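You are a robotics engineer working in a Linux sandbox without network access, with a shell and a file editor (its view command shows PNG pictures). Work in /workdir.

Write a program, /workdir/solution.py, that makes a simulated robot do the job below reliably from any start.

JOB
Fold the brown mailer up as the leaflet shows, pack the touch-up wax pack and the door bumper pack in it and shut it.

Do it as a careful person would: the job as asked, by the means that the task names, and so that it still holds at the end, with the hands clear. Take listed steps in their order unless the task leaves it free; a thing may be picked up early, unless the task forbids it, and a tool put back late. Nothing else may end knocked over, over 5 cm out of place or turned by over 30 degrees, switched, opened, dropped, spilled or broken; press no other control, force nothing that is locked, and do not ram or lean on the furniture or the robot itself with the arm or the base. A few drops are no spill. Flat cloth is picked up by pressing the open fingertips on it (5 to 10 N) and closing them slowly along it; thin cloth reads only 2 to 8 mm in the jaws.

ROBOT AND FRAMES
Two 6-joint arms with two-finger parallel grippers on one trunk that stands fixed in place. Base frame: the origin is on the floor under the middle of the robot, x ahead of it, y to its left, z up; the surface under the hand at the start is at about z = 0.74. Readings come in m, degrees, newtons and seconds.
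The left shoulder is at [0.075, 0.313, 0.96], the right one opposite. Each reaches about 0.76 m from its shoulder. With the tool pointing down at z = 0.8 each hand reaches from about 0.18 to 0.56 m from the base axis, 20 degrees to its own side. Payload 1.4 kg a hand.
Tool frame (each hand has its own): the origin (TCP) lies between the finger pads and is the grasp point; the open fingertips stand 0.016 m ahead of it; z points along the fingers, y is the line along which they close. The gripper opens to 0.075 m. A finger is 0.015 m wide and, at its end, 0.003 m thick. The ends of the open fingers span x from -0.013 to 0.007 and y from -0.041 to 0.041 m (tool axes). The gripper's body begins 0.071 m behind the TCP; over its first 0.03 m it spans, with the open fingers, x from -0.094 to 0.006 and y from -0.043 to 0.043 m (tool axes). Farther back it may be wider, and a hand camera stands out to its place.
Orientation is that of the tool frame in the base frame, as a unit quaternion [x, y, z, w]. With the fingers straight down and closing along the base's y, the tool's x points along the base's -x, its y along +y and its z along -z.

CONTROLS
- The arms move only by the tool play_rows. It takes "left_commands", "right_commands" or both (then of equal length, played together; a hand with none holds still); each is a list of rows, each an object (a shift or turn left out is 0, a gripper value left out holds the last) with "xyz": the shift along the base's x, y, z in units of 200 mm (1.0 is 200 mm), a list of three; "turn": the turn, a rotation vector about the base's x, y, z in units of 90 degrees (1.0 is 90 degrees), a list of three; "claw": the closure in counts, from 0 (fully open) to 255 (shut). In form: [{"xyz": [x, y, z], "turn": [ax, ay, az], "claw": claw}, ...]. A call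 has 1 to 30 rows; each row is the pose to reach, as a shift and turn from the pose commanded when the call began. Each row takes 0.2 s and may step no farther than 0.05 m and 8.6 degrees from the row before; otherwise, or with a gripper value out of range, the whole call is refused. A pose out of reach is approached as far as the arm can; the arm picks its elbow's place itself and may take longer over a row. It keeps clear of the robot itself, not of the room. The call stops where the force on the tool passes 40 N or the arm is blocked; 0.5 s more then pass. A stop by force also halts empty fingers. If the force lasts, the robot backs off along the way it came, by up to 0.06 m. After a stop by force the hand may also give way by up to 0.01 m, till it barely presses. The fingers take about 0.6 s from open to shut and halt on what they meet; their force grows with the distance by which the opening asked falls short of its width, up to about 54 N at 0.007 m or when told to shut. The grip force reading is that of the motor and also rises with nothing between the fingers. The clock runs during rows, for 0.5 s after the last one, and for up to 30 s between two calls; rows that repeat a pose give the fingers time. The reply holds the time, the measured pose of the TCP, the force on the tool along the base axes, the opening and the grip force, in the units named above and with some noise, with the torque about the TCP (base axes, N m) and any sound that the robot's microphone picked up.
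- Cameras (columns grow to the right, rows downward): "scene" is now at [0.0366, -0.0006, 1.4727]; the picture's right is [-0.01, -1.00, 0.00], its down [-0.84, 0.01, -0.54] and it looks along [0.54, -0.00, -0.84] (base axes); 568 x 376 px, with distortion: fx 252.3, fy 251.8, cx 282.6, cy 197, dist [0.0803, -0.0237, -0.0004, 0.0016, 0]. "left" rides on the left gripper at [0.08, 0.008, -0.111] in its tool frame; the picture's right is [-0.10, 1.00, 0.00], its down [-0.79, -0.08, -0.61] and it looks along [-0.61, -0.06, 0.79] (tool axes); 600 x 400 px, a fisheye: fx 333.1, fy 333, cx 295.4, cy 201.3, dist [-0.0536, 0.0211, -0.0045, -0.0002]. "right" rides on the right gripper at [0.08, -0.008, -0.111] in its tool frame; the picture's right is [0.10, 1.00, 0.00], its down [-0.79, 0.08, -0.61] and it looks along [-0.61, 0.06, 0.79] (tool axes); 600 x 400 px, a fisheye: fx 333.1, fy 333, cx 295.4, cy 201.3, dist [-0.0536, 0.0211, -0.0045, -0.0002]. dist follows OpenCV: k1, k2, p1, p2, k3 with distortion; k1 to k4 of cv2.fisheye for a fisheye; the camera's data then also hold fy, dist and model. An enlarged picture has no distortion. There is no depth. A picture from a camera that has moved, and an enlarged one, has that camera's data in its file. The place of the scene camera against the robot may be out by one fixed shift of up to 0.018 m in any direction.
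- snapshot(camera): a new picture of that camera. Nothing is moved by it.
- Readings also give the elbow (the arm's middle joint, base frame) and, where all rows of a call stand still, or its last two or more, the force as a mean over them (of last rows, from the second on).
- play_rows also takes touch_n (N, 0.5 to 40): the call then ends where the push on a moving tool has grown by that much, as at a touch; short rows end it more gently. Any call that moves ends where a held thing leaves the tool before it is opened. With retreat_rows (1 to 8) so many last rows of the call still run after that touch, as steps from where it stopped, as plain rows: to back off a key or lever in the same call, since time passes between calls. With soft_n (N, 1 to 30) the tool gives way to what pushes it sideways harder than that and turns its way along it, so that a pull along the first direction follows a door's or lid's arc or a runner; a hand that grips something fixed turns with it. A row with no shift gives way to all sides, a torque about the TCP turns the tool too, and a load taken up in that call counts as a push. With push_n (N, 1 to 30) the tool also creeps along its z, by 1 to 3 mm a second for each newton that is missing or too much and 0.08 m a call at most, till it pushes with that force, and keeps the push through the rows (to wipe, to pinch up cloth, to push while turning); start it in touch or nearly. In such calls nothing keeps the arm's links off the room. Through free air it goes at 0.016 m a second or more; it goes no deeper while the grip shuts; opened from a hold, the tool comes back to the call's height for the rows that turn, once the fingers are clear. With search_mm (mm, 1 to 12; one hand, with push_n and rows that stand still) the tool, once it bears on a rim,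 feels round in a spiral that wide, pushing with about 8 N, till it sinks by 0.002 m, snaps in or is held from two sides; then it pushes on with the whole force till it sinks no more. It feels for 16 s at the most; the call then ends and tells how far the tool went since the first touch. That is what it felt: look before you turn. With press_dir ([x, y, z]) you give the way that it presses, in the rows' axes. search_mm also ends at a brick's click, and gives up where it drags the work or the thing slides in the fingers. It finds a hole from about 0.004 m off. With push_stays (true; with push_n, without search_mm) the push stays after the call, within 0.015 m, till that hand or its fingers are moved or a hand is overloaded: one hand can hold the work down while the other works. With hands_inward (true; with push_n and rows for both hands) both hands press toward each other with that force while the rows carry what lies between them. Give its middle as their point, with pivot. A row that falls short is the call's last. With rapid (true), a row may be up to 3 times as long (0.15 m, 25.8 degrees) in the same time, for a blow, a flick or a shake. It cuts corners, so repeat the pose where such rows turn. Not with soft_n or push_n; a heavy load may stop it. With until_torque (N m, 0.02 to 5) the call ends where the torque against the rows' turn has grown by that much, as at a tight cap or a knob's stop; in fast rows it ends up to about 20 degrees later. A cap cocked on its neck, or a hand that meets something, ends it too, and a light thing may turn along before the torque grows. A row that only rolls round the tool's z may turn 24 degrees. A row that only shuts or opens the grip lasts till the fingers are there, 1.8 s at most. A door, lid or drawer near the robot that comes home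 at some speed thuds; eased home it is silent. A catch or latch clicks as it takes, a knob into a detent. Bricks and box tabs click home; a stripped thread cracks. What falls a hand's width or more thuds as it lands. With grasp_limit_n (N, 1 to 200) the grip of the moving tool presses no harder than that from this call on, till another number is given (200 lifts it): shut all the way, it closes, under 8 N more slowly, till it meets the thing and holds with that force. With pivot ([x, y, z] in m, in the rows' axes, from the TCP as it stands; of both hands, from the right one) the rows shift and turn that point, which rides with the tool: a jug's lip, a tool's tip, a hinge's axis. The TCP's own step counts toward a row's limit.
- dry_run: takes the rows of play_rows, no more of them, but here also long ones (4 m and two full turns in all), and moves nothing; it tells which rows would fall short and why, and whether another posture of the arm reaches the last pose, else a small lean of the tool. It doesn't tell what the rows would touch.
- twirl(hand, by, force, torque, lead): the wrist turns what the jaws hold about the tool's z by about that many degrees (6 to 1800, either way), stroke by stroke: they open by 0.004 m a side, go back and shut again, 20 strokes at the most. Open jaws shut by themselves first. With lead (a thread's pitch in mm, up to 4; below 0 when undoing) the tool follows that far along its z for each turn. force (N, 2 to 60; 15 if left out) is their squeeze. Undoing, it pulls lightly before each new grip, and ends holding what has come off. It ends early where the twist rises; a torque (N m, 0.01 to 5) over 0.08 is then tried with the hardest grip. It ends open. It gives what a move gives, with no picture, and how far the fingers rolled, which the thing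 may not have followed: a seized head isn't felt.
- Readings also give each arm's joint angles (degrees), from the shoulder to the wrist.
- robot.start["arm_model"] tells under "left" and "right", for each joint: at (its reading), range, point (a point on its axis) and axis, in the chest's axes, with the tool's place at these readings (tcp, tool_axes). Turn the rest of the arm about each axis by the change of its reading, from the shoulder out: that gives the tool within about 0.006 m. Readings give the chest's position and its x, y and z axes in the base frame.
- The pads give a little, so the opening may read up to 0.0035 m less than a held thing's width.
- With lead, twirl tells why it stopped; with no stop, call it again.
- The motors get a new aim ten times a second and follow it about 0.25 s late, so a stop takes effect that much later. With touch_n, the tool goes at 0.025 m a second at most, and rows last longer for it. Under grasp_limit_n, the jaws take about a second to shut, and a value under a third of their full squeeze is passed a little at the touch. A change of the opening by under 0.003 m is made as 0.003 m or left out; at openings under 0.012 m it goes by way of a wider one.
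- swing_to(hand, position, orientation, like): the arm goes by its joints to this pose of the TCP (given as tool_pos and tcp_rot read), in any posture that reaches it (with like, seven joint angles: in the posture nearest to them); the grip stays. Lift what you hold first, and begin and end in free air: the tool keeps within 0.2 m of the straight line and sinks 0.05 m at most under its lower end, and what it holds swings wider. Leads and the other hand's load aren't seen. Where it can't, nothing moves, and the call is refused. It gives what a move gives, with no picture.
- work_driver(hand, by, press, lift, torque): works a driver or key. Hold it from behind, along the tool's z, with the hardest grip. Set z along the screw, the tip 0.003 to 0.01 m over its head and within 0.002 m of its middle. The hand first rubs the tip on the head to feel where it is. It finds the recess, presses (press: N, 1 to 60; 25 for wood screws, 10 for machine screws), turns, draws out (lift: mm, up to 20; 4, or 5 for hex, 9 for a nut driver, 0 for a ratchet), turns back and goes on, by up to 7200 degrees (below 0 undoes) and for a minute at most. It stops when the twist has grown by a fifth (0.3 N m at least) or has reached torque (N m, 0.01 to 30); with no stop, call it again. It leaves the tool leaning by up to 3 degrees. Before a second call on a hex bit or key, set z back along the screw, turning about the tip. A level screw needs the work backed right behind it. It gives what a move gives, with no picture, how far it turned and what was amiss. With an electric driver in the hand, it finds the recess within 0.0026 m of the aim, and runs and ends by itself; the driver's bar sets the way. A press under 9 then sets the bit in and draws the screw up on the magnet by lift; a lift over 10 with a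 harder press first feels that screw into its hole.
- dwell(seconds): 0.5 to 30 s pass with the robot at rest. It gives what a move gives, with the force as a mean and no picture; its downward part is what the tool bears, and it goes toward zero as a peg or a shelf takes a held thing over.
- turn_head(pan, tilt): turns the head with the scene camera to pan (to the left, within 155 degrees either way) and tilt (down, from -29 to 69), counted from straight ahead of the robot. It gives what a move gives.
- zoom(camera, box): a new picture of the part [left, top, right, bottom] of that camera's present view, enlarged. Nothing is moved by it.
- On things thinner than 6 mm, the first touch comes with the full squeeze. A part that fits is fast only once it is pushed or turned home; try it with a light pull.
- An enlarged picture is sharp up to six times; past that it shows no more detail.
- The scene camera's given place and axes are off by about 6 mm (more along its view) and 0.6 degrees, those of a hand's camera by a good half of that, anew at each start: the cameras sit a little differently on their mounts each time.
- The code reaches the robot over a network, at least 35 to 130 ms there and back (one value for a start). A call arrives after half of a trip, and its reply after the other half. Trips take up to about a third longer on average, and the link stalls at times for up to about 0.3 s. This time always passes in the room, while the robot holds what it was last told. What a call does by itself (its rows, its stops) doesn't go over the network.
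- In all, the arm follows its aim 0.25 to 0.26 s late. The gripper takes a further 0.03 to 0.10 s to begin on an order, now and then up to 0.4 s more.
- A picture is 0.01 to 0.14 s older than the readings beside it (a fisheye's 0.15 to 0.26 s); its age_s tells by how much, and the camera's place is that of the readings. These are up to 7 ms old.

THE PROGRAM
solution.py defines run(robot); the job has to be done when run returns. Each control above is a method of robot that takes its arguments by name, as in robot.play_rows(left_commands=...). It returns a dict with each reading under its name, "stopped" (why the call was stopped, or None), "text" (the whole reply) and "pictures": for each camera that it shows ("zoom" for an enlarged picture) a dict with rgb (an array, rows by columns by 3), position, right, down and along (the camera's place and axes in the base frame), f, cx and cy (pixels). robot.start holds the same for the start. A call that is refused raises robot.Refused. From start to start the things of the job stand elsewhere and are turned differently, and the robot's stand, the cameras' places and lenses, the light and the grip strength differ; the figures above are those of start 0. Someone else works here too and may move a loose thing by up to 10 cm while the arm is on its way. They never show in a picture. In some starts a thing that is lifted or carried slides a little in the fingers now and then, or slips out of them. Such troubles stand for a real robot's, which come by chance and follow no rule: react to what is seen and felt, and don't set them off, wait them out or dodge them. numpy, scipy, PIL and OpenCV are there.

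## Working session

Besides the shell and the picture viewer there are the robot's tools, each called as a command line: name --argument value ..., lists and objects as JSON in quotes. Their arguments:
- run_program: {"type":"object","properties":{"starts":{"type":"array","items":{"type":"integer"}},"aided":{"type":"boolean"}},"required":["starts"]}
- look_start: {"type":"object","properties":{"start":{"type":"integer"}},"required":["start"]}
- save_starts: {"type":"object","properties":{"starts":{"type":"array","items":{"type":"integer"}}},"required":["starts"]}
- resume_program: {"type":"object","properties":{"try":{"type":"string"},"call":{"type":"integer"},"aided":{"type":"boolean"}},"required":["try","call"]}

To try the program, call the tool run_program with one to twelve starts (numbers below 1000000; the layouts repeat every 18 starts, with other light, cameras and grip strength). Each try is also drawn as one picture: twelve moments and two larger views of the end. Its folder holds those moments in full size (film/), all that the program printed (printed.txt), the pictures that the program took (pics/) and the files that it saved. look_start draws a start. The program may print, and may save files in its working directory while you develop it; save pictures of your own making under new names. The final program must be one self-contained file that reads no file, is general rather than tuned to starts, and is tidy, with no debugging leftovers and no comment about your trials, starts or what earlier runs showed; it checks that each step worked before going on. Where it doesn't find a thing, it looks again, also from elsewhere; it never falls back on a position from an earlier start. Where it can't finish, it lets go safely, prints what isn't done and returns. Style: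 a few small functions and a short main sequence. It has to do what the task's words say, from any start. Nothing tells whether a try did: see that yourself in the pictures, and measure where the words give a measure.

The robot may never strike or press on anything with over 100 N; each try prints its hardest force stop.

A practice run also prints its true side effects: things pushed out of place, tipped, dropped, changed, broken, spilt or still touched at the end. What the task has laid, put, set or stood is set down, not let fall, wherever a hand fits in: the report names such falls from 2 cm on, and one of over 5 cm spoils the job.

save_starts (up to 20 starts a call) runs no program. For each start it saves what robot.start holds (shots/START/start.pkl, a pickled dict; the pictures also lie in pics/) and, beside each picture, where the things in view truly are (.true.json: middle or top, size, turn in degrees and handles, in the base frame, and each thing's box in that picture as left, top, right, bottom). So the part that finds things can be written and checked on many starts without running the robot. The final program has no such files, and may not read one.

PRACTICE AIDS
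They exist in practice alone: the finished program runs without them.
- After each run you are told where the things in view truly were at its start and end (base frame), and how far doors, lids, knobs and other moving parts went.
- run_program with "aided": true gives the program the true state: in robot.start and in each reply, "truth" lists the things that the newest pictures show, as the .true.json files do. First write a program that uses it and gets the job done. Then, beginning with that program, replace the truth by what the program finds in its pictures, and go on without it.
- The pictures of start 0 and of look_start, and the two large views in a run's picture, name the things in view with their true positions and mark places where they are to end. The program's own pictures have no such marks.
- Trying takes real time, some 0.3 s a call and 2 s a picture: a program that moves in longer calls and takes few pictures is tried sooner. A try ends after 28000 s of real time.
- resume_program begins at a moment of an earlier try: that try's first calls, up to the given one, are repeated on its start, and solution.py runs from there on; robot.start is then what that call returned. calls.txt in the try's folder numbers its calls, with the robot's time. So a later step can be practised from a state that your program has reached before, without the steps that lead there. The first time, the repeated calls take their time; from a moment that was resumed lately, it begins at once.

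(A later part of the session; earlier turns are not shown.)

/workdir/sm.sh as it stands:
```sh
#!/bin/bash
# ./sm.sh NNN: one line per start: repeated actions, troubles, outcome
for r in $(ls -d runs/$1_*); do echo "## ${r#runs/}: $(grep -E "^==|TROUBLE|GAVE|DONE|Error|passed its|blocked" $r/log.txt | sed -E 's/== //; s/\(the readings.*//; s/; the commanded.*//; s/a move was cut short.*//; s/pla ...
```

run_program --starts '[3,4,5,6,8,9,10,11,14]' --aided true

```text
start 3: the program ran to its end; ended at 1090 s after 483 calls; force stops 0; side effects: none; picture: runs/107_start3/film.png
truly, at the start (base frame, m): brown mailer middle [0.319, -0.107, 0.741], turned -87.0 degrees; touch-up wax pack middle [0.411, 0.267, 0.749], turned -139.0 degrees; brown mailer inside top [0.323, -0.107, 0.743], turned -87.0 degrees; door bumper pack middle [0.466, -0.354, 0.749], turned -143.0 degrees; brown mailer left inner wall middle [0.31, 0.087, 0.741], turned to 0.0 degrees (shut 90.0, open 0.0); brown mailer left wall top middle [0.311, 0.053, 0.741], turned to 0.0 degrees (shut 90.0, open 0.0); brown mailer left outer wall middle [0.313, 0.018, 0.741], turned to -0.0 degrees (shut 90.0, open 0.0); brown mailer left back ear middle [0.4, 0.012, 0.741], turned to 0.0 degrees (shut 90.0, open 0.0); brown mailer left front ear middle [0.227, 0.004, 0.741], turned to -0.0 degrees (shut 90.0, open 0.0); brown mailer right wall top middle [0.326, -0.267, 0.741], turned to 0.0 degrees (shut 90.0, open 0.0); brown mailer right outer wall middle [0.325, -0.232, 0.741], turned to -0.0 degrees (shut 90.0, open 0.0); brown mailer right inner wall middle [0.328, -0.301, 0.741], turned to 0.0 degrees (shut 90.0, open 0.0); brown mailer right front ear middle [0.238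, -0.226, 0.741], turned to -0.0 degrees (shut 90.0, open 0.0); brown mailer left lid wing middle [0.488, 0.006, 0.741], turned to 0.0 degrees (shut 90.0, open 0.0); brown mailer right back ear middle [0.411, -0.218, 0.741], turned to 0.0 degrees (shut 90.0, open 0.0); brown mailer back wall middle [0.407, -0.103, 0.741], turned to -0.0 degrees (shut 90.0, open 0.0)
truly, at the end (base frame, m): brown mailer middle [0.373, -0.005, 0.741], turned -78.0 degrees; touch-up wax pack middle [0.379, 0.005, 0.752], turned 101.0 degrees; door bumper pack middle [0.383, -0.013, 0.77], turned -78.0 degrees; brown mailer left wall top middle [0.354, 0.083, 0.805], turned to 90.4 degrees (shut 90.0, open 0.0); black bar pull middle [0.481, 0.7, 0.825], turned -95.0 degrees; brown mailer left outer wall middle [0.353, 0.086, 0.773], turned to 89.6 degrees (shut 90.0, open 0.0); brown mailer left inner wall middle [0.355, 0.079, 0.773], turned to 89.0 degrees (shut 90.0, open 0.0); brown mailer left lid wing middle [0.357, 0.075, 0.779], turned to 91.3 degrees (shut 90.0, open 0.0); brown mailer right wall top middle [0.392, -0.093, 0.805], turned to 86.8 degrees (shut 90.0, open 0.0); cabinet hinge carton middle [0.32, 0.78, 0.832], turned 180.0 degrees; brown mailer right outer wall middle [0.393, -0.097, 0.773], turned to 89.6 degrees (shut 90.0, open 0.0); brown mailer right inner wall middle [0.392, -0.09, 0.774], turned to 92.5 degrees (shut 90.0, open 0.0); brown mailer right lid wing middle [0.392, -0.084, 0.779], turned to 92.6 degrees (shut 90.0, open 0.0); brown mailer right back ear middle [0.423, -0.087, 0.771], turned to 89.5 degrees (shut 90.0, open 0.0)
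truly, parts that move: brown mailer left inner wall turns from 90 (shut) to 0 (open) degrees: 0 at the start, 0 to 98.8 on the way, 89 at the end; brown mailer left wall top turns from 90 (shut) to 0 (open) degrees: 0 at the start, -0.1 to 99.4 on the way, 90.4 at the end; brown mailer left outer wall turns from 90 (shut) to 0 (open) degrees: -0 at the start, -0 to 90.4 on the way, 89.6 at the end; brown mailer left back ear turns from 90 (shut) to 0 (open) degrees: 0 at the start, -4.1 to 147.3 on the way, 89.5 at the end; brown mailer left front ear turns from 90 (shut) to 0 (open) degrees: -0 at the start, -12.7 to 147.3 on the way, 89.5 at the end; brown mailer right wall top turns from 90 (shut) to 0 (open) degrees: 0 at the start, -0.1 to 90.8 on the way, 86.8 at the end; brown mailer right outer wall turns from 90 (shut) to 0 (open) degrees: -0 at the start, -0.3 to 94.6 on the way, 89.6 at the end; brown mailer right inner wall turns from 90 (shut) to 0 (open) degrees: 0 at the start, 0 to 109.3 on the way, 92.5 at the end

start 4: the program ran to its end; ended at 1018 s after 471 calls; force stops 1, the hardest at 40 N; side effects: none; picture: runs/107_start4/film.png
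truly, at the start (base frame, m): brown mailer middle [0.346, 0.018, 0.741], turned -85.0 degrees; touch-up wax pack middle [0.447, 0.283, 0.749], turned -163.0 degrees; brown mailer inside top [0.35, 0.018, 0.743], turned -85.0 degrees; door bumper pack middle [0.393, -0.366, 0.749], turned 134.0 degrees; brown mailer right outer wall middle [0.357, -0.106, 0.741], turned to -0.0 degrees (shut 90.0, open 0.0); brown mailer right front ear middle [0.27, -0.104, 0.741], turned to -0.0 degrees (shut 90.0, open 0.0); brown mailer right wall top middle [0.36, -0.141, 0.741], turned to 0.0 degrees (shut 90.0, open 0.0); brown mailer right inner wall middle [0.363, -0.175, 0.741], turned to 0.0 degrees (shut 90.0, open 0.0); brown mailer right back ear middle [0.442, -0.089, 0.741], turned to 0.0 degrees (shut 90.0, open 0.0); brown mailer front wall middle [0.259, 0.011, 0.741], turned to 0.0 degrees (shut 90.0, open 0.0); brown mailer back wall middle [0.434, 0.026, 0.741], turned to -0.0 degrees (shut 90.0, open 0.0); brown mailer right lid wing middle [0.529, -0.072, 0.741], turned to 0.0 degrees (shut 90.0, open 0.0); brown mailer left front ear middle [0.25, 0.125, 0.741], turned to -0.0 degrees (shut 90.0, open 0.0); brown mailer lid middle [0.52, 0.033, 0.741], turned to -0.0 degrees (shut 90.0, open 0.0); brown mailer left outer wall middle [0.336, 0.143, 0.741], turned to -0.0 degrees (shut 90.0, open 0.0); black bar pull middle [0.481, 0.7, 0.825], turned -95.0 degrees
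truly, at the end (base frame, m): brown mailer middle [0.357, 0.009, 0.741], turned -78.0 degrees; touch-up wax pack middle [0.361, 0.02, 0.752], turned 101.0 degrees; brown mailer left wall top middle [0.339, 0.097, 0.804], turned to 91.9 degrees (shut 90.0, open 0.0); black bar pull middle [0.481, 0.7, 0.825], turned -95.0 degrees; brown mailer left outer wall middle [0.338, 0.101, 0.773], turned to 89.6 degrees (shut 90.0, open 0.0); cabinet hinge carton middle [0.32, 0.78, 0.832], turned 180.0 degrees; brown mailer left inner wall middle [0.34, 0.094, 0.773], turned to 87.5 degrees (shut 90.0, open 0.0); brown mailer left lid wing middle [0.342, 0.09, 0.779], turned to 89.1 degrees (shut 90.0, open 0.0); brown mailer right wall top middle [0.376, -0.079, 0.805], turned to 80.5 degrees (shut 90.0, open 0.0); brown mailer right outer wall middle [0.377, -0.082, 0.773], turned to 89.6 degrees (shut 90.0, open 0.0); brown mailer right inner wall middle [0.375, -0.076, 0.775], turned to 98.7 degrees (shut 90.0, open 0.0); brown mailer right lid wing middle [0.375, -0.071, 0.779], turned to 89.1 degrees (shut 90.0, open 0.0); brown mailer right back ear middle [0.406, -0.073, 0.771], turned to 89.5 degrees (shut 90.0, open 0.0)
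truly, parts that move: brown mailer right outer wall turns from 90 (shut) to 0 (open) degrees: -0 at the start, -0.4 to 95.9 on the way, 89.6 at the end; brown mailer right front ear turns from 90 (shut) to 0 (open) degrees: -0 at the start, -11.3 to 147.4 on the way, 89.5 at the end; brown mailer right wall top turns from 90 (shut) to 0 (open) degrees: 0 at the start, 0 to 95.6 on the way, 80.5 at the end; brown mailer right inner wall turns from 90 (shut) to 0 (open) degrees: 0 at the start, 0 to 106.1 on the way, 98.7 at the end; brown mailer right back ear turns from 90 (shut) to 0 (open) degrees: 0 at the start, -7.5 to 142.1 on the way, 89.5 at the end; brown mailer front wall turns from 90 (shut) to 0 (open) degrees: 0 at the start, 0 to 140.4 on the way, 89.4 at the end; brown mailer back wall turns from 90 (shut) to 0 (open) degrees: -0 at the start, -0 to 139.8 on the way, 90.9 at the end; brown mailer right lid wing turns from 90 (shut) to 0 (open) degrees: 0 at the start, 0 to 149.1 on the way, 89.1 at the end

start 5: the program ran to its end; ended at 1058 s after 483 calls; force stops 0; side effects: none; picture: runs/107_start5/film.png
truly, at the start (base frame, m): brown mailer middle [0.371, 0.11, 0.741], turned -70.0 degrees; touch-up wax pack middle [0.443, 0.44, 0.749], turned -108.0 degrees; brown mailer inside top [0.375, 0.111, 0.743], turned -70.0 degrees; door bumper pack middle [0.47, -0.278, 0.749], turned -66.0 degrees; brown mailer right front ear middle [0.33, -0.028, 0.741], turned to -0.0 degrees (shut 90.0, open 0.0); brown mailer right wall top middle [0.427, -0.04, 0.741], turned to 0.0 degrees (shut 90.0, open 0.0); brown mailer right inner wall middle [0.438, -0.072, 0.741], turned to 0.0 degrees (shut 90.0, open 0.0);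 brown mailer right outer wall middle [0.414, -0.007, 0.741], turned to -0.0 degrees (shut 90.0, open 0.0); brown mailer front wall middle [0.289, 0.079, 0.741], turned to 0.0 degrees (shut 90.0, open 0.0); brown mailer right back ear middle [0.492, 0.032, 0.741], turned to 0.0 degrees (shut 90.0, open 0.0); brown mailer back wall middle [0.454, 0.14, 0.741], turned to -0.0 degrees (shut 90.0, open 0.0); brown mailer left front ear middle [0.25, 0.188, 0.741], turned to -0.0 degrees (shut 90.0, open 0.0); brown mailer right lid wing middle [0.572, 0.072, 0.741], turned to 0.0 degrees (shut 90.0, open 0.0); brown mailer left inner wall middle [0.304, 0.292, 0.741], turned to 0.0 degrees (shut 90.0, open 0.0); brown mailer left outer wall middle [0.328, 0.227, 0.741], turned to -0.0 degrees (shut 90.0, open 0.0); brown mailer left wall top middle [0.316, 0.26, 0.741], turned to 0.0 degrees (shut 90.0, open 0.0)
truly, at the end (base frame, m): brown mailer middle [0.366, 0.009, 0.741], turned -77.0 degrees; touch-up wax pack middle [0.37, 0.014, 0.752], turned 103.0 degrees; brown mailer left wall top middle [0.346, 0.097, 0.804], turned to 91.5 degrees (shut 90.0, open 0.0); brown mailer left outer wall middle [0.345, 0.1, 0.773], turned to 89.6 degrees (shut 90.0, open 0.0); brown mailer left inner wall middle [0.346, 0.093, 0.773], turned to 87.8 degrees (shut 90.0, open 0.0); brown mailer left lid wing middle [0.348, 0.089, 0.779], turned to 90.1 degrees (shut 90.0, open 0.0); brown mailer right wall top middle [0.386, -0.079, 0.805], turned to 88.6 degrees (shut 90.0, open 0.0); brown mailer right outer wall middle [0.387, -0.082, 0.773], turned to 89.6 degrees (shut 90.0, open 0.0); brown mailer right inner wall middle [0.385, -0.075, 0.774], turned to 90.7 degrees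 (shut 90.0, open 0.0); brown mailer right lid wing middle [0.385, -0.071, 0.779], turned to 89.1 degrees (shut 90.0, open 0.0)
truly, parts that move: brown mailer right front ear turns from 90 (shut) to 0 (open) degrees: -0 at the start, -12 to 148.3 on the way, 89.5 at the end; brown mailer right wall top turns from 90 (shut) to 0 (open) degrees: 0 at the start, -0.1 to 89.3 on the way, 88.6 at the end; brown mailer right inner wall turns from 90 (shut) to 0 (open) degrees: 0 at the start, 0 to 109 on the way, 90.7 at the end; brown mailer right outer wall turns from 90 (shut) to 0 (open) degrees: -0 at the start, -0.2 to 94.4 on the way, 89.6 at the end; brown mailer front wall turns from 90 (shut) to 0 (open) degrees: 0 at the start, 0 to 140.7 on the way, 89.3 at the end; brown mailer right back ear turns from 90 (shut) to 0 (open) degrees: 0 at the start, -7.4 to 141.4 on the way, 89.5 at the end; brown mailer back wall turns from 90 (shut) to 0 (open) degrees: -0 at the start, -0 to 139.7 on the way, 91.1 at the end; brown mailer left front ear turns from 90 (shut) to 0 (open) degrees: -0 at the start, -12 to 149.4 on the way, 89.5 at the end

start 6: the program ran to its end; ended at 1165 s after 527 calls; force stops 0; side effects: none; picture: runs/107_start6/film.png
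truly, at the start (base frame, m): brown mailer middle [0.307, -0.071, 0.741], turned -114.0 degrees; touch-up wax pack middle [0.434, 0.258, 0.749], turned -87.0 degrees; brown mailer inside top [0.311, -0.073, 0.743], turned -114.0 degrees; door bumper pack middle [0.446, -0.473, 0.749], turned -2.0 degrees; brown mailer left front ear middle [0.276, 0.069, 0.741], turned to -0.0 degrees (shut 90.0, open 0.0); brown mailer right back ear middle [0.339, -0.212, 0.741], turned to 0.0 degrees (shut 90.0, open 0.0); brown mailer right wall top middle [0.241, -0.217, 0.741], turned to 0.0 degrees (shut 90.0, open 0.0); brown mailer right outer wall middle [0.256, -0.185, 0.741], turned to -0.0 degrees (shut 90.0, open 0.0); brown mailer left outer wall middle [0.359, 0.042, 0.741], turned to -0.0 degrees (shut 90.0, open 0.0); brown mailer right inner wall middle [0.227, -0.248, 0.741], turned to 0.0 degrees (shut 90.0, open 0.0); brown mailer front wall middle [0.228, -0.035, 0.741], turned to 0.0 degrees (shut 90.0, open 0.0); brown mailer left wall top middle [0.374, 0.074, 0.741], turned to 0.0 degrees (shut 90.0, open 0.0); brown mailer right lid wing middle [0.423, -0.24, 0.741], turned to 0.0 degrees (shut 90.0, open 0.0); brown mailer left inner wall middle [0.388, 0.105, 0.741], turned to 0.0 degrees (shut 90.0, open 0.0); brown mailer back wall middle [0.388, -0.108, 0.741], turned to -0.0 degrees (shut 90.0, open 0.0); brown mailer right front ear middle [0.181, -0.14, 0.741], turned to -0.0 degrees (shut 90.0, open 0.0)
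truly, at the end (base frame, m): brown mailer middle [0.359, 0.008, 0.741], turned -78.0 degrees; touch-up wax pack middle [0.363, 0.017, 0.752], turned -79.0 degrees; door bumper pack middle [0.369, 0.005, 0.77], turned 102.0 degrees; black bar pull middle [0.481, 0.65, 0.825], turned -95.0 degrees; cabinet hinge carton middle [0.32, 0.73, 0.832], turned 180.0 degrees; brown mailer left wall top middle [0.34, 0.097, 0.804], turned to 94.1 degrees (shut 90.0, open 0.0); brown mailer left outer wall middle [0.339, 0.1, 0.773], turned to 89.6 degrees (shut 90.0, open 0.0); brown mailer left inner wall middle [0.341, 0.093, 0.773], turned to 85.3 degrees (shut 90.0, open 0.0); brown mailer left lid wing middle [0.343, 0.089, 0.779], turned to 89.8 degrees (shut 90.0, open 0.0); brown mailer right wall top middle [0.378, -0.08, 0.804], turned to 92.6 degrees (shut 90.0, open 0.0); brown mailer right outer wall middle [0.378, -0.083, 0.773], turned to 89.6 degrees (shut 90.0, open 0.0); brown mailer right inner wall middle [0.377, -0.076, 0.773], turned to 86.7 degrees (shut 90.0, open 0.0); brown mailer right lid wing middle [0.377, -0.071, 0.779], turned to 91.1 degrees (shut 90.0, open 0.0); brown mailer right back ear middle [0.408, -0.073, 0.771], turned to 89.5 degrees (shut 90.0, open 0.0); brown mailer lid middle [0.359, 0.008, 0.802], turned to 91.5 degrees (shut 90.0, open 0.0)
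truly, parts that move: brown mailer left front ear turns from 90 (shut) to 0 (open) degrees: -0 at the start, -11.7 to 147.4 on the way, 89.5 at the end; brown mailer right back ear turns from 90 (shut) to 0 (open) degrees: 0 at the start, -4.8 to 145 on the way, 89.5 at the end; brown mailer right wall top turns from 90 (shut) to 0 (open) degrees: 0 at the start, 0 to 99.4 on the way, 92.6 at the end; brown mailer right outer wall turns from 90 (shut) to 0 (open) degrees: -0 at the start, -0.8 to 96.7 on the way, 89.6 at the end; brown mailer left outer wall turns from 90 (shut) to 0 (open) degrees: -0 at the start, -0 to 90.4 on the way, 89.6 at the end; brown mailer right inner wall turns from 90 (shut) to 0 (open) degrees: 0 at the start, 0 to 86.7 on the way, 86.7 at the end; brown mailer front wall turns from 90 (shut) to 0 (open) degrees: 0 at the start, 0 to 140.5 on the way, 89.4 at the end; brown mailer left wall top turns from 90 (shut) to 0 (open) degrees: 0 at the start, -0.1 to 99.5 on the way, 94.1 at the end
stow_pack: the touch-up wax pack is not in the fingers

start 8: the program ran to its end; ended at 511 s after 212 calls; force stops 0; side effects: none; picture: runs/107_start8/film.png
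truly, at the start (base frame, m): brown mailer middle [0.453, -0.1, 0.741], turned -120.0 degrees; touch-up wax pack middle [0.571, 0.252, 0.749], turned -66.0 degrees; brown mailer inside top [0.457, -0.102, 0.743], turned -120.0 degrees; door bumper pack middle [0.568, -0.398, 0.749], turned -104.0 degrees; brown mailer right inner wall middle [0.357, -0.268, 0.741], turned to 0.0 degrees (shut 90.0, open 0.0); brown mailer right wall top middle [0.374, -0.239, 0.741], turned to 0.0 degrees (shut 90.0, open 0.0); brown mailer right outer wall middle [0.391, -0.208, 0.741], turned to -0.0 degrees (shut 90.0, open 0.0); brown mailer right back ear middle [0.471, -0.243, 0.741], turned to 0.0 degrees (shut 90.0, open 0.0); brown mailer right front ear middle [0.321, -0.157, 0.741], turned to -0.0 degrees (shut 90.0, open 0.0); cabinet hinge carton middle [0.47, 0.78, 0.832], turned 180.0 degrees
truly, at the end (base frame, m): brown mailer middle [0.416, -0.004, 0.741], turned -98.0 degrees; touch-up wax pack middle [0.384, 0.369, 0.749], turned 0.0 degrees; brown mailer inside top [0.419, -0.005, 0.743], turned -98.0 degrees; door bumper pack middle [0.568, -0.398, 0.749], turned -104.0 degrees; brown mailer right inner wall middle [0.387, -0.196, 0.742], turned to 0.0 degrees (shut 90.0, open 0.0); brown mailer left inner wall middle [0.444, 0.188, 0.742], turned to 0.0 degrees (shut 90.0, open 0.0); brown mailer right wall top middle [0.392, -0.162, 0.742], turned to -0.1 degrees (shut 90.0, open 0.0); brown mailer left front ear middle [0.348, 0.122, 0.749], turned to 0.9 degrees (shut 90.0, open 0.0); brown mailer left wall top middle [0.439, 0.154, 0.742], turned to -0.1 degrees (shut 90.0, open 0.0); brown mailer right lid wing middle [0.493, -0.122, 0.854],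 turned to 6.3 degrees (shut 90.0, open 0.0); brown mailer right front ear middle [0.314, -0.105, 0.749], turned to 1.2 degrees (shut 90.0, open 0.0); brown mailer right outer wall middle [0.397, -0.128, 0.742], turned to 0.3 degrees (shut 90.0, open 0.0); brown mailer right back ear middle [0.465, -0.128, 0.77], turned to -0.9 degrees (shut 90.0, open 0.0); brown mailer left outer wall middle [0.434, 0.119, 0.742], turned to 0.3 degrees (shut 90.0, open 0.0); cabinet hinge carton middle [0.47, 0.78, 0.832], turned 180.0 degrees; brown mailer left lid wing middle [0.527, 0.086, 0.853], turned to 0.1 degrees (shut 90.0, open 0.0)
truly, parts that move: brown mailer right inner wall turns from 90 (shut) to 0 (open) degrees: 0 at the start, 0 to 1.2 on the way, 0 at the end; brown mailer right wall top turns from 90 (shut) to 0 (open) degrees: 0 at the start, -0.1 to 1.1 on the way, -0.1 at the end; brown mailer right outer wall turns from 90 (shut) to 0 (open) degrees: -0 at the start, -0 to 1.7 on the way, 0.3 at the end; brown mailer right back ear turns from 90 (shut) to 0 (open) degrees: 0 at the start, -8.2 to 0 on the way, -0.9 at the end; brown mailer right front ear turns from 90 (shut) to 0 (open) degrees: -0 at the start, -0 to 1.3 on the way, 1.2 at the end; brown mailer right lid wing turns from 90 (shut) to 0 (open) degrees: 0 at the start, -4.3 to 57.1 on the way, 6.3 at the end; brown mailer back wall turns from 90 (shut) to 0 (open) degrees: -0 at the start, -0 to 140.1 on the way, 69.9 at the end; brown mailer front wall turns from 90 (shut) to 0 (open) degrees: 0 at the start, -0.1 to 35.3 on the way, 13 at the end
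crack_front_wall: a move was cut short (out of reach)

start 9: the program ran to its end; ended at 1133 s after 518 calls; force stops 1, the hardest at 52 N; side effects: none; picture: runs/107_start9/film.png
truly, at the start (base frame, m): brown mailer middle [0.27, 0.034, 0.741], turned -112.0 degrees; touch-up wax pack middle [0.375, 0.379, 0.749], turned -15.0 degrees; brown mailer inside top [0.274, 0.033, 0.743], turned -112.0 degrees; door bumper pack middle [0.352, -0.286, 0.749], turned 44.0 degrees; brown mailer right back ear middle [0.307, -0.105, 0.741], turned to 0.0 degrees (shut 90.0, open 0.0); brown mailer back wall middle [0.352, 0.001, 0.741], turned to -0.0 degrees (shut 90.0, open 0.0); brown mailer right lid wing middle [0.392, -0.13, 0.741], turned to 0.0 degrees (shut 90.0, open 0.0); brown mailer right outer wall middle [0.223, -0.082, 0.741], turned to -0.0 degrees (shut 90.0, open 0.0); brown mailer right wall top middle [0.21, -0.114, 0.741], turned to 0.0 degrees (shut 90.0, open 0.0); brown mailer lid middle [0.432, -0.032, 0.741], turned to -0.0 degrees (shut 90.0, open 0.0); brown mailer left outer wall middle [0.318, 0.15, 0.741], turned to -0.0 degrees (shut 90.0, open 0.0); brown mailer right inner wall middle [0.197, -0.146, 0.741], turned to 0.0 degrees (shut 90.0, open 0.0); brown mailer left wall top middle [0.331, 0.182, 0.741], turned to 0.0 degrees (shut 90.0, open 0.0); brown mailer left front ear middle [0.234, 0.173, 0.741], turned to -0.0 degrees (shut 90.0, open 0.0); brown mailer left inner wall middle [0.344, 0.214, 0.741], turned to 0.0 degrees (shut 90.0, open 0.0); brown mailer left back ear middle [0.394, 0.108, 0.741], turned to 0.0 degrees (shut 90.0, open 0.0)
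truly, at the end (base frame, m): brown mailer middle [0.365, -0.007, 0.741], turned -80.0 degrees; touch-up wax pack middle [0.371, 0.001, 0.752], turned -80.0 degrees; door bumper pack middle [0.374, -0.014, 0.77], turned 100.0 degrees; brown mailer left wall top middle [0.349, 0.082, 0.805], turned to 89.7 degrees (shut 90.0, open 0.0); brown mailer left outer wall middle [0.349, 0.085, 0.773], turned to 89.6 degrees (shut 90.0, open 0.0); brown mailer left inner wall middle [0.35, 0.078, 0.774], turned to 89.6 degrees (shut 90.0, open 0.0); brown mailer left lid wing middle [0.352, 0.074, 0.779], turned to 90.0 degrees (shut 90.0, open 0.0); brown mailer right wall top middle [0.381, -0.096, 0.805], turned to 88.2 degrees (shut 90.0, open 0.0); brown mailer right outer wall middle [0.381, -0.099, 0.773], turned to 89.6 degrees (shut 90.0, open 0.0); brown mailer right inner wall middle [0.38, -0.092, 0.774], turned to 91.1 degrees (shut 90.0, open 0.0); brown mailer right lid wing middle [0.38, -0.087, 0.779], turned to 90.9 degrees (shut 90.0, open 0.0); brown mailer right back ear middle [0.411, -0.09, 0.771], turned to 89.5 degrees (shut 90.0, open 0.0)
truly, parts that move: brown mailer right back ear turns from 90 (shut) to 0 (open) degrees: 0 at the start, -5.9 to 143.7 on the way, 89.5 at the end; brown mailer back wall turns from 90 (shut) to 0 (open) degrees: -0 at the start, -0 to 138.6 on the way, 90.9 at the end; brown mailer right lid wing turns from 90 (shut) to 0 (open) degrees: 0 at the start, -0.4 to 153.6 on the way, 90.9 at the end; brown mailer right outer wall turns from 90 (shut) to 0 (open) degrees: -0 at the start, -0.4 to 94.7 on the way, 89.6 at the end; brown mailer right wall top turns from 90 (shut) to 0 (open) degrees: 0 at the start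, -0.1 to 99.2 on the way, 88.2 at the end; brown mailer lid turns from 90 (shut) to 0 (open) degrees: -0 at the start, -3.1 to 91.5 on the way, 91.5 at the end; brown mailer left outer wall turns from 90 (shut) to 0 (open) degrees: -0 at the start, -0 to 90.4 on the way, 89.6 at the end; brown mailer right inner wall turns from 90 (shut) to 0 (open) degrees: 0 at the start, 0 to 109.1 on the way, 91.1 at the end

start 10: the program ran to its end; ended at 776 s after 348 calls; force stops 0; side effects: care box on the floor; picture: runs/107_start10/film.png
truly, at the start (base frame, m): brown mailer middle [0.417, 0.057, 0.741], turned -63.0 degrees; touch-up wax pack middle [0.502, 0.408, 0.749], turned -34.0 degrees; brown mailer inside top [0.42, 0.059, 0.743], turned -63.0 degrees; door bumper pack middle [0.56, -0.247, 0.749], turned -110.0 degrees; brown mailer left wall top middle [0.343, 0.199, 0.741], turned to 0.0 degrees (shut 90.0, open 0.0); brown mailer left outer wall middle [0.359, 0.168, 0.741], turned to -0.0 degrees (shut 90.0, open 0.0); brown mailer left inner wall middle [0.327, 0.229, 0.741], turned to 0.0 degrees (shut 90.0, open 0.0); brown mailer left back ear middle [0.441, 0.199, 0.741], turned to 0.0 degrees (shut 90.0, open 0.0); brown mailer left front ear middle [0.287, 0.119, 0.741], turned to -0.0 degrees (shut 90.0, open 0.0); brown mailer left lid wing middle [0.523, 0.231, 0.741], turned to 0.0 degrees (shut 90.0, open 0.0); brown mailer back wall middle [0.495, 0.097, 0.741], turned to -0.0 degrees (shut 90.0, open 0.0); brown mailer front wall middle [0.339, 0.017, 0.741], turned to 0.0 degrees (shut 90.0, open 0.0); brown mailer lid middle [0.571, 0.137, 0.741], turned to -0.0 degrees (shut 90.0, open 0.0); brown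 mailer right back ear middle [0.546, -0.005, 0.741], turned to 0.0 degrees (shut 90.0, open 0.0); brown mailer tuck flap middle [0.645, 0.175, 0.741], turned to -0.0 degrees (shut 90.0, open 0.0); brown mailer right outer wall middle [0.474, -0.054, 0.741], turned to -0.0 degrees (shut 90.0, open 0.0)
truly, at the end (base frame, m): brown mailer middle [0.287, 0.295, 0.058], turned -120.0 degrees; touch-up wax pack middle [0.502, 0.408, 0.749], turned -34.0 degrees; door bumper pack middle [0.391, -0.369, 0.749], turned -179.0 degrees
truly, parts that move: brown mailer left wall top turns from 90 (shut) to 0 (open) degrees: 0 at the start, -0.1 to 99.5 on the way, 99.4 at the end; brown mailer left outer wall turns from 90 (shut) to 0 (open) degrees: -0 at the start, -0.3 to 90.4 on the way, 90.4 at the end; brown mailer left inner wall turns from 90 (shut) to 0 (open) degrees: 0 at the start, 0 to 46 on the way, 46 at the end; brown mailer left back ear turns from 90 (shut) to 0 (open) degrees: 0 at the start, -7.5 to 143.5 on the way, 90 at the end; brown mailer left front ear turns from 90 (shut) to 0 (open) degrees: -0 at the start, -12.4 to 149.5 on the way, 90 at the end; brown mailer left lid wing turns from 90 (shut) to 0 (open) degrees: 0 at the start, 0 to 0.1 on the way, 0.1 at the end; brown mailer back wall turns from 90 (shut) to 0 (open) degrees: -0 at the start, -0 to 139.8 on the way, 88.9 at the end; brown mailer front wall turns from 90 (shut) to 0 (open) degrees: 0 at the start, 0 to 140.9 on the way, 89.3 at the end
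roll_side: a move was cut short (out of reach)

start 11: the program ran to its end; ended at 936 s after 436 calls; force stops 0; side effects: none; picture: runs/107_start11/film.png
truly, at the start (base frame, m): brown mailer middle [0.404, -0.057, 0.741], turned -54.0 degrees; touch-up wax pack middle [0.473, 0.249, 0.749], turned 162.0 degrees; brown mailer inside top [0.407, -0.055, 0.743], turned -54.0 degrees; door bumper pack middle [0.513, -0.408, 0.749], turned 157.0 degrees; black bar pull middle [0.531, 0.65, 0.825], turned -95.0 degrees; cabinet hinge carton middle [0.37, 0.73, 0.832], turned 180.0 degrees; brown mailer right front ear middle [0.402, -0.201, 0.741], turned to -0.0 degrees (shut 90.0, open 0.0); brown mailer left lid wing middle [0.482, 0.131, 0.741], turned to 0.0 degrees (shut 90.0, open 0.0); brown mailer left inner wall middle [0.289, 0.099, 0.741], turned to 0.0 degrees (shut 90.0, open 0.0)
truly, at the end (base frame, m): brown mailer middle [0.43, -0.042, 0.741], turned -88.0 degrees; touch-up wax pack middle [0.379, 0.382, 0.749], turned -178.0 degrees; brown mailer inside top [0.434, -0.042, 0.743], turned -88.0 degrees; door bumper pack middle [0.513, -0.408, 0.749], turned 157.0 degrees; brown mailer right lid wing middle [0.485, -0.145, 0.86], turned to 7.8 degrees (shut 90.0, open 0.0); cabinet hinge carton middle [0.37, 0.73, 0.832], turned 180.0 degrees; brown mailer right wall top middle [0.433, -0.132, 0.805], turned to 80.2 degrees (shut 90.0, open 0.0); brown mailer right front ear middle [0.402, -0.133, 0.771], turned to 89.5 degrees (shut 90.0, open 0.0); brown mailer right outer wall middle [0.433, -0.135, 0.773], turned to 89.6 degrees (shut 90.0, open 0.0); black bar pull middle [0.531, 0.65, 0.825], turned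 -95.0 degrees; brown mailer right inner wall middle [0.433, -0.128, 0.775], turned to 99.0 degrees (shut 90.0, open 0.0); brown mailer right back ear middle [0.465, -0.131, 0.772], turned to 89.5 degrees (shut 90.0, open 0.0); brown mailer tuck flap middle [0.48, -0.04, 0.942], turned to -0.4 degrees (shut 90.0, open 0.0); brown mailer left wall top middle [0.425, 0.089, 0.794], turned to 57.3 degrees (shut 90.0, open 0.0); brown mailer front wall middle [0.374, -0.044, 0.773], turned to 90.4 degrees (shut 90.0, open 0.0); brown mailer lid middle [0.484, -0.04, 0.859], turned to 3.2 degrees (shut 90.0, open 0.0)
truly, parts that move: brown mailer right front ear turns from 90 (shut) to 0 (open) degrees: -0 at the start, -7.8 to 146.4 on the way, 89.5 at the end; brown mailer left lid wing turns from 90 (shut) to 0 (open) degrees: 0 at the start, 0 to 0.1 on the way, 0.1 at the end; brown mailer left inner wall turns from 90 (shut) to 0 (open) degrees: 0 at the start, 0 to 84.8 on the way, 44.2 at the end; brown mailer front wall turns from 90 (shut) to 0 (open) degrees: 0 at the start, 0 to 138.7 on the way, 90.4 at the end; brown mailer right inner wall turns from 90 (shut) to 0 (open) degrees: 0 at the start, 0 to 119.9 on the way, 99 at the end; brown mailer right wall top turns from 90 (shut) to 0 (open) degrees: 0 at the start, -0.1 to 80.5 on the way, 80.2 at the end; brown mailer right outer wall turns from 90 (shut) to 0 (open) degrees: -0 at the start, -0.2 to 96.9 on the way, 89.6 at the end; brown mailer left wall top turns from 90 (shut) to 0 (open) degrees: 0 at the start, -0.1 to 99.2 on the way, 57.3 at the end
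roll_side: a move was cut short (out of reach)

start 14: the program ran to its end; ended at 1065 s after 485 calls; force stops 0; side effects: none; picture: runs/107_start14/film.png
truly, at the start (base frame, m): brown mailer middle [0.293, 0.115, 0.741], turned -106.0 degrees; touch-up wax pack middle [0.396, 0.398, 0.749], turned -94.0 degrees; brown mailer inside top [0.297, 0.114, 0.743], turned -106.0 degrees; door bumper pack middle [0.469, -0.27, 0.749], turned -34.0 degrees; cabinet hinge carton middle [0.32, 0.88, 0.832], turned 180.0 degrees; black bar pull middle [0.481, 0.8, 0.825], turned -95.0 degrees; brown mailer left inner wall middle [0.347, 0.302, 0.741], turned to 0.0 degrees (shut 90.0, open 0.0); brown mailer left wall top middle [0.337, 0.269, 0.741], turned to 0.0 degrees (shut 90.0, open 0.0); brown mailer left front ear middle [0.242, 0.25, 0.741], turned to -0.0 degrees (shut 90.0, open 0.0); brown mailer left outer wall middle [0.328, 0.235, 0.741], turned to -0.0 degrees (shut 90.0, open 0.0)
truly, at the end (base frame, m): brown mailer middle [0.359, 0.013, 0.741], turned -77.0 degrees; touch-up wax pack middle [0.361, 0.022, 0.752], turned -76.0 degrees; brown mailer left wall top middle [0.338, 0.1, 0.804], turned to 92.9 degrees (shut 90.0, open 0.0); brown mailer left outer wall middle [0.337, 0.104, 0.773], turned to 89.6 degrees (shut 90.0, open 0.0); brown mailer left inner wall middle [0.338, 0.097, 0.773], turned to 86.4 degrees (shut 90.0, open 0.0); brown mailer left lid wing middle [0.341, 0.092, 0.779], turned to 91.0 degrees (shut 90.0, open 0.0); brown mailer right wall top middle [0.38, -0.075, 0.804], turned to 91.0 degrees (shut 90.0, open 0.0); brown mailer right outer wall middle [0.38, -0.078, 0.773], turned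 to 89.6 degrees (shut 90.0, open 0.0); brown mailer right inner wall middle [0.379, -0.071, 0.773], turned to 88.3 degrees (shut 90.0, open 0.0); brown mailer right lid wing middle [0.379, -0.067, 0.779], turned to 90.1 degrees (shut 90.0, open 0.0)
truly, parts that move: brown mailer left inner wall turns from 90 (shut) to 0 (open) degrees: 0 at the start, 0 to 106.4 on the way, 86.4 at the end; brown mailer left wall top turns from 90 (shut) to 0 (open) degrees: 0 at the start, -0.1 to 99.3 on the way, 92.9 at the end; brown mailer left front ear turns from 90 (shut) to 0 (open) degrees: -0 at the start, -7.2 to 149.2 on the way, 89.5 at the end; brown mailer left outer wall turns from 90 (shut) to 0 (open) degrees: -0 at the start, -0 to 90.4 on the way, 89.6 at the end; brown mailer left back ear turns from 90 (shut) to 0 (open) degrees: 0 at the start, -6.8 to 144.3 on the way, 89.5 at the end; brown mailer front wall turns from 90 (shut) to 0 (open) degrees: 0 at the start, 0 to 138.4 on the way, 89.3 at the end; brown mailer left lid wing turns from 90 (shut) to 0 (open) degrees: 0 at the start, 0 to 153.6 on the way, 91 at the end; brown mailer back wall turns from 90 (shut) to 0 (open) degrees: -0 at the start, -0 to 139.4 on the way, 91 at the end
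```

```bash
cd /workdir; ./sm.sh 107
```

```text
## 107_start10: 056_clear_d 072_slide 078_slide 083_lift 109_bend 129_slide 135_crack 150_slide 155_bend 179_fold_ears_r 211_fold_ears_l 243_raise_r 267_roll_r 296_raise_l 320_roll_l TROUBLE  GAVE UP the mailer's shape can't be made out 
## 107_start11: 053_clear_t 071_slide 077_slide 082_lift 108_bend 127_slide 133_crack 148_slide 153_bend 175_carry 182_fold_ears_r 214_fold_ears_l 246_raise_r 270_roll_r 320_raise_l 344_roll_l 366_roll_l 388_carry 395_roll_l TROUBLE  415_roll_l GAVE UP the left tabs stays unfolded 
## 107_start14: 056_clear_d 072_slide 078_lift 103_bend 123_slide 129_slide 134_crack 149_slide 154_bend 177_carry 184_fold_ears_r 216_fold_ears_l 248_raise_r 272_roll_r 309_raise_l 333_roll_l 362_carry 369_stow_t 387_stow_d 406_fold_wing_l 426_fold_wing_r 446_carry 453_fold_tuck 466_shut DONE 
## 107_start3: 053_clear_t 071_slide 077_lift 103_bend 122_slide 128_slide 133_crack 148_slide 153_bend 176_carry 183_fold_ears_r 215_fold_ears_l 247_raise_r 272_roll_r 312_raise_l 336_roll_l 360_carry 367_stow_t 385_stow_d 404_fold_wing_l 424_fold_wing_r 444_carry 451_fold_tuck 464_shut DONE 
## 107_start4: 053_clear_t 071_lift 097_bend 117_slide 123_crack 138_slide 143_bend 166_fold_ears_r 198_fold_ears_l 230_raise_r 254_roll_r 292_raise_l 317_roll_l 341  2 (left hand):  40 N  347_carry 354_stow_t 372_stow_d 391_fold_wing_l 412_fold_wing_r 432_carry 439_fold_tuck 452_shut DONE 
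## 107_start5: 056_clear_d 072_slide 078_slide 083_lift 109_bend 129_slide 135_crack 150_slide 155_bend 177_fold_ears_r 209_fold_ears_l 241_raise_r 265_roll_r 305_raise_l 330_roll_l 359_carry 366_stow_t 384_stow_d 403_fold_wing_l 424_fold_wing_r 444_carry 451_fold_tuck 464_shut DONE 
## 107_start6: 053_clear_t 071_slide 077_lift 102_bend 121_slide 127_crack 142_slide 147_bend 171_carry 178_fold_ears_r 210_fold_ears_l 242_raise_r 266_roll_r 295_raise_l 319_roll_l 348_carry 355_stow_t TROUBLE the touch-up wax pack is not in the fingers 372_stow_t 390_stow_d 409_fold_wing_l 430_fold_wing_r 450_carry 457_fold_tuck 470_shut 489_shut 508_shut DONE 
## 107_start8: 053_clear_t 071_slide 077_slide 082_lift 107_bend 127_slide 132_crack 147_slide 152_crack 167_slide 172_crack 187_slide 192_crack TROUBLE  GAVE UP the front wall stays unfolded 
## 107_start9: 058_clear_d 076_slide 081_lift 106_bend 125_slide 131_slide 136_crack 151_slide 156_bend 180_carry 187_fold_ears_r 219_fold_ears_l 251_raise_r 275_roll_r 315_raise_l 340_roll_l 357  20 (left hand):  52 N  365_roll_l 395_carry 402_stow_t 420_stow_d 439_fold_wing_l 459_fold_wing_r 479_carry 486_fold_tuck 499_shut DONE 
```

```bash
cd /workdir; grep -n "" runs/107_start10/log.txt | tail -42 | cut -c1-250
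```

```text
143:290 play_rows None ['heard: click, click']
144:290 down r tip 21.4 -90.4 19.5 err -4.6 -0.9 -0.5 rot -0.3 0.3 0.3 F -4 -2 16 w 13.2
145:291  TRUE 420 1 -1  F=90.6 B=88.9 lfe=83 rfe=90 lbe=87 rbe=90 ro=90.3 rt=92.6 ri=86.7 rw=6
146:296 SV 414 -1 -1 d(-0 +0 -0.6) F=91. B=89. lfe=93/82 rfe=86/90 lbe=86. rbe=84/90 ro=90. rt=80/93 ri=100/87 rw=6. ag 0.17
147:== 296_raise_side_l
148:pry left wall top table 1.0 -7.8 -1.3 5.0
149:  miss -2.8 -3.6 1.2
150:   20 0.4 -2.5 19.9
151:   28 0.3 -5.0 28.2
152:   36 0.1 -9.2 35.8
153:   44 -0.0 -16.8 43.3
154:307 pry l tip -2.7 183.3 49.3 err -2.7 0.7 0.6 rot 0.8 0.1 -0.1 F -1 5 0 w 40.3
155:308 bite l tip -3.8 207.2 4.7 err -3.8 3.1 0.3 rot 0.8 0.5 -0.1 F -4 5 5 w 40.3
156:309 f1.9 l tip -2.2 204.4 18.6 err -4.9 3.5 -1.6 rot 0.6 0.7 0.3 F -3 0 -2 w 26.4
157:310 f1.8 l tip 0.1 185.5 55.3 err -2.7 -0.9 1.1 rot -0.1 0.3 -0.3 F 1 1 -4 w 26.4
158:311 f1.4 l tip -0.1 161.0 85.1 err -0.1 -2.0 1.6 rot -0.5 -0.1 -0.2 F 1 2 -3 w 26.4
159:312 f1.3 l tip 0.3 136.5 103.6 err 0.3 -0.9 1.0 rot -0.4 -0.1 -0.1 F 1 2 -2 w 26.4
160:313 f1.2 l tip 0.2 106.9 115.6 err 0.2 -1.5 2.1 rot -0.6 0.0 -0.2 F -3 2 -3 w 26.4
161:314 f1.2 l tip -2.1 77.7 116.0 err -2.1 -1.0 -0.1 rot -0.3 -0.0 -0.3 F -3 2 0 w 26.4
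162:320 SV 414 -2 -1 d(-0 -0 -0.6) F=90. B=89. lfe=92/89 rfe=86/90 lbe=85. rbe=84/90 lo=44. lt=16. li=0/6 ro=90. rt=80/93 ri=100/87 rw=6. ag 0.16
163:== 320_roll_side_l
164:326 f0.7 l tip 3.0 155.1 85.8 err -2.0 -4.5 2.3 rot -0.8 0.2 -1.0 F -0 1 -4 w 60.2
165:327 f0.6 l tip 3.4 125.7 91.0 err -1.6 -2.0 0.9 rot -0.3 0.2 -0.1 F -0 1 -2 w 60.2
166:328 f1.3 l tip 4.2 106.3 85.9 err -0.8 2.7 -0.3 rot 0.1 0.2 0.4 F -3 2 1 w 60.2
167:329 f2.5 l tip 14.2 92.9 79.5 err 3.9 2.1 2.9 rot -0.1 -0.9 0.7 F -2 3 5 w 60.2
168:330 f2.8 l tip 14.9 87.5 65.0 err -1.7 1.3 -0.3 rot 0.1 0.3 0.1 F -1 -1 4 w 60.2
169:331 level TRUE 418 1 0  F=89.5 B=88.9 lfe=90 rfe=90 lbe=90 rbe=90 lo=90.4 lt=66.9 li=16.1 ro=89.6 rt=92.6 ri=86.7
170:333 rolled l tip 16.8 76.0 40.2 err -2.2 -3.3 1.1 rot -0.3 0.1 -0.3 F -3 3 4 w 34.8
171:334  TRUE 417 0 -1  F=89.3 B=88.9 lfe=90 rfe=90 lbe=90 lo=90.4 lt=99.4 li=39.8 ro=89.6 rt=92.6 ri=86.7
172:335 play_rows None ['left hand out of reach, approached as far as the arm can: row 4 (row 4: the arm would meet the other arm; short by 0.003 m and 3.0 degrees)']
173:336 play_rows None ['left hand out of reach, approached as far as the arm can: row 1 (row 1: the arm would meet the other arm; short by 0.031 m and 6.0 degrees)']
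174:TROUBLE a move was cut short (out of reach)
175:337 play_rows None ['right hand out of reach, approached as far as the arm can: row 3 (row 3: the arm would meet the other arm; short by 0.008 m and 1.0 degrees)']
176:338 play_rows None ['right hand out of reach, approached as far as the arm can: row 2 (row 2: the arm would meet the other arm; short by 0.009 m and 1.0 degrees)']
177:339 play_rows None ['right hand out of reach, approached as far as the arm can: row 2 (row 2: the arm would meet the other arm; short by 0.011 m and 2.0 degrees)']
178:340 play_rows None ['left hand out of reach, approached as far as the arm can: row 1 (row 1: the arm would meet the other arm; short by 0.033 m and 6.0 degrees)']
179:341 play_rows None ['left hand out of reach, approached as far as the arm can: row 1 (row 1: the arm would meet the other arm; short by 0.034 m and 6.0 degrees)']
180:342 play_rows None ['left hand out of reach, approached as far as the arm can: row 1 (row 1: the arm would meet the other arm; short by 0.032 m and 6.0 degrees)']
181:343 play_rows None ['heard: thud']
182:344 swing_to None ['heard: thud']
183:348 SV 414 -2 -1 d(+128 -295 +29.4) tilt89 F=90 B=89 lfe=92 rfe=86 lbe=85 rbe=84 lo=44 lt=16 ro=90 rt=80 ri=100 rw=6 ag -0.27 -0.19
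184:GAVE UP the mailer's shape can't be made out
```

```bash
cd /workdir; awk '/== 344_roll/,0' runs/107_start11/log.txt | cut -c1-200 | grep -v " f[0-9]\.[0-9] l tip" | head -70
```

```text
== 344_roll_side_l
355 level TRUE 426 13 0  F=87.8 B=87.7 lfe=90 rfe=90 lbe=90 rbe=90 lo=90.4 lt=71.5 li=16.1 ro=89.6 rt=80.4 ri=98.8 L=2
357 rolled l tip 18.3 75.5 39.2 err -0.7 -3.8 0.1 rot -0.7 0.3 -0.5 F -4 3 4 w 36.7
358  TRUE 426 11 0  F=87.9 B=87.7 lfe=90 rfe=90 lbe=90 lo=90.1 lt=99.1 li=40.2 ro=89.6 rt=80.4 ri=98.8 L=3
359 play_rows None ['left hand out of reach, approached as far as the arm can: row 5 (row 5: the arm would meet the other arm; short by 0.004 m and 3.0 degrees)']
362 unrolled TRUE 421 19 1  F=87.9 B=87.7 lfe=87 rfe=90 lbe=87 rbe=90 lo=68.4 lt=76.3 li=36.0 ro=89.6 rt=80.4 ri=98.8 L=4
366 SV 409 3 -2 d(-0 -0 -0.6) F=88. B=88. lfe=89. rfe=87. lbe=87. rbe=89 lo=93/52 lt=70/57 li=109/28 ro=90. rt=80. ri=100. L=3. rw=9. ag 0.26
== 366_roll_side_l
377 level TRUE 421 16 0  F=91.2 B=91.2 lfe=137 rfe=90 lbe=138 lo=71.3 lt=42.6 li=73.9 ro=89.7 rt=80.3 ri=99.0 L=-2
379 rolled l tip 42.1 69.1 67.9 err 23.1 -10.3 28.8 rot -4.1 -6.1 1.7 F -3 4 11 w 37.2
380  TRUE 430 -11 1  F=91.2 B=91.2 lfe=89 rfe=90 lbe=126 lo=72.3 lt=58.1 li=57.7 rt=80.3 ri=99.0 L=4
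381 play_rows None ['left hand out of reach, approached as far as the arm can: row 5 (row 5: the arm would meet the other arm; short by 0.004 m and 4.0 degrees)']
384 unrolled TRUE 415 19 5  F=91.2 B=90.6 lfe=89 rfe=90 lbe=106 lo=71.3 lt=58.1 li=57.9 ro=89.6 rt=80.3 ri=99.0 L=4
388 SV 397 11 5 d(+0 +0 -0.2) F=91. B=91. lfe=89. rfe=87. lbe=87. rbe=89 lo=54. lt=48/57 li=64/39 ro=90. rt=80. ri=100. L=3. rw=9. ag 0.24
== 388_carry_box
395 SV 409 3 -2 d(+0 +1 -0.4) F=91. B=91. lfe=89. rfe=87. lbe=87 rbe=89. lo=50. lt=46/57 li=62/39 ro=90. rt=80. ri=100. L=3. rw=9. ag 0.24
== 395_roll_side_l
397 play_rows None ['the right forearm leant on something, up to 6 N']
405 level TRUE 426 14 1  F=90.6 B=89.9 lfe=124 rfe=90 lbe=137 lo=65.5 lt=39.8 li=78.0 ro=89.6 rt=80.2 ri=99.0 L=2
407 rolled l tip 43.9 71.3 69.1 err 24.9 -8.1 29.9 rot -3.6 -6.6 2.4 F -2 3 8 w 37.4
408  TRUE 429 -14 1  F=90.4 B=89.9 lfe=88 rfe=90 lbe=119 lo=66.4 lt=57.0 li=59.3 rt=80.2 ri=99.0 L=4
409 play_rows None ['left hand out of reach, approached as far as the arm can: row 5 (row 5: the arm would meet the other arm; short by 0.004 m and 4.0 degrees)']
410 play_rows None ['left hand out of reach, approached as far as the arm can: row 3 (row 3: the arm would meet the other arm; short by 0.024 m and 4.0 degrees)']
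TROUBLE a move was cut short (out of reach)
415 SV 415 -27 -2 d(-0 +1 -0.9) F=90. B=90. lfe=89. rfe=87. lbe=87 rbe=89. lo=52. lt=46/57 li=62/44 ro=90. rt=80. ri=100. L=3. rw=8. ag 0.26
== 415_roll_side_l
425 level TRUE 430 -15 1  F=90.4 B=91.2 lfe=88 rfe=90 lbe=148 lo=68.9 lt=38.4 li=78.8 ro=89.6 rt=80.2 ri=99.0 L=-3
427 rolled l tip 42.2 69.6 68.7 err 23.2 -9.8 29.6 rot -3.5 -5.9 1.9 F -2 3 8 w 36.3
428  TRUE 434 -44 1  F=90.4 B=90.3 lfe=88 rfe=90 lbe=134 lo=68.3 lt=57.2 li=58.8 rt=80.2 ri=99.0 L=3
429 play_rows None ['left hand out of reach, approached as far as the arm can: row 4 (row 4: the arm would meet the other arm; short by 0.003 m and 3.0 degrees)']
432 unrolled TRUE 433 -45 0  F=90.4 B=89.4 lfe=88 rfe=90 lbe=90 lo=61.4 lt=62.5 li=53.6 ro=89.6 rt=80.2 ri=99.0 L=3
436 SV 415 -55 -0 d(-0 +0 -0.1) F=91. B=90. lfe=89 rfe=87. lbe=87 rbe=89. lo=53 lt=45/57 li=60/44 ro=90. rt=80. ri=100. L=2. rw=9. ag 0.27
GAVE UP the left tabs stays unfolded
```

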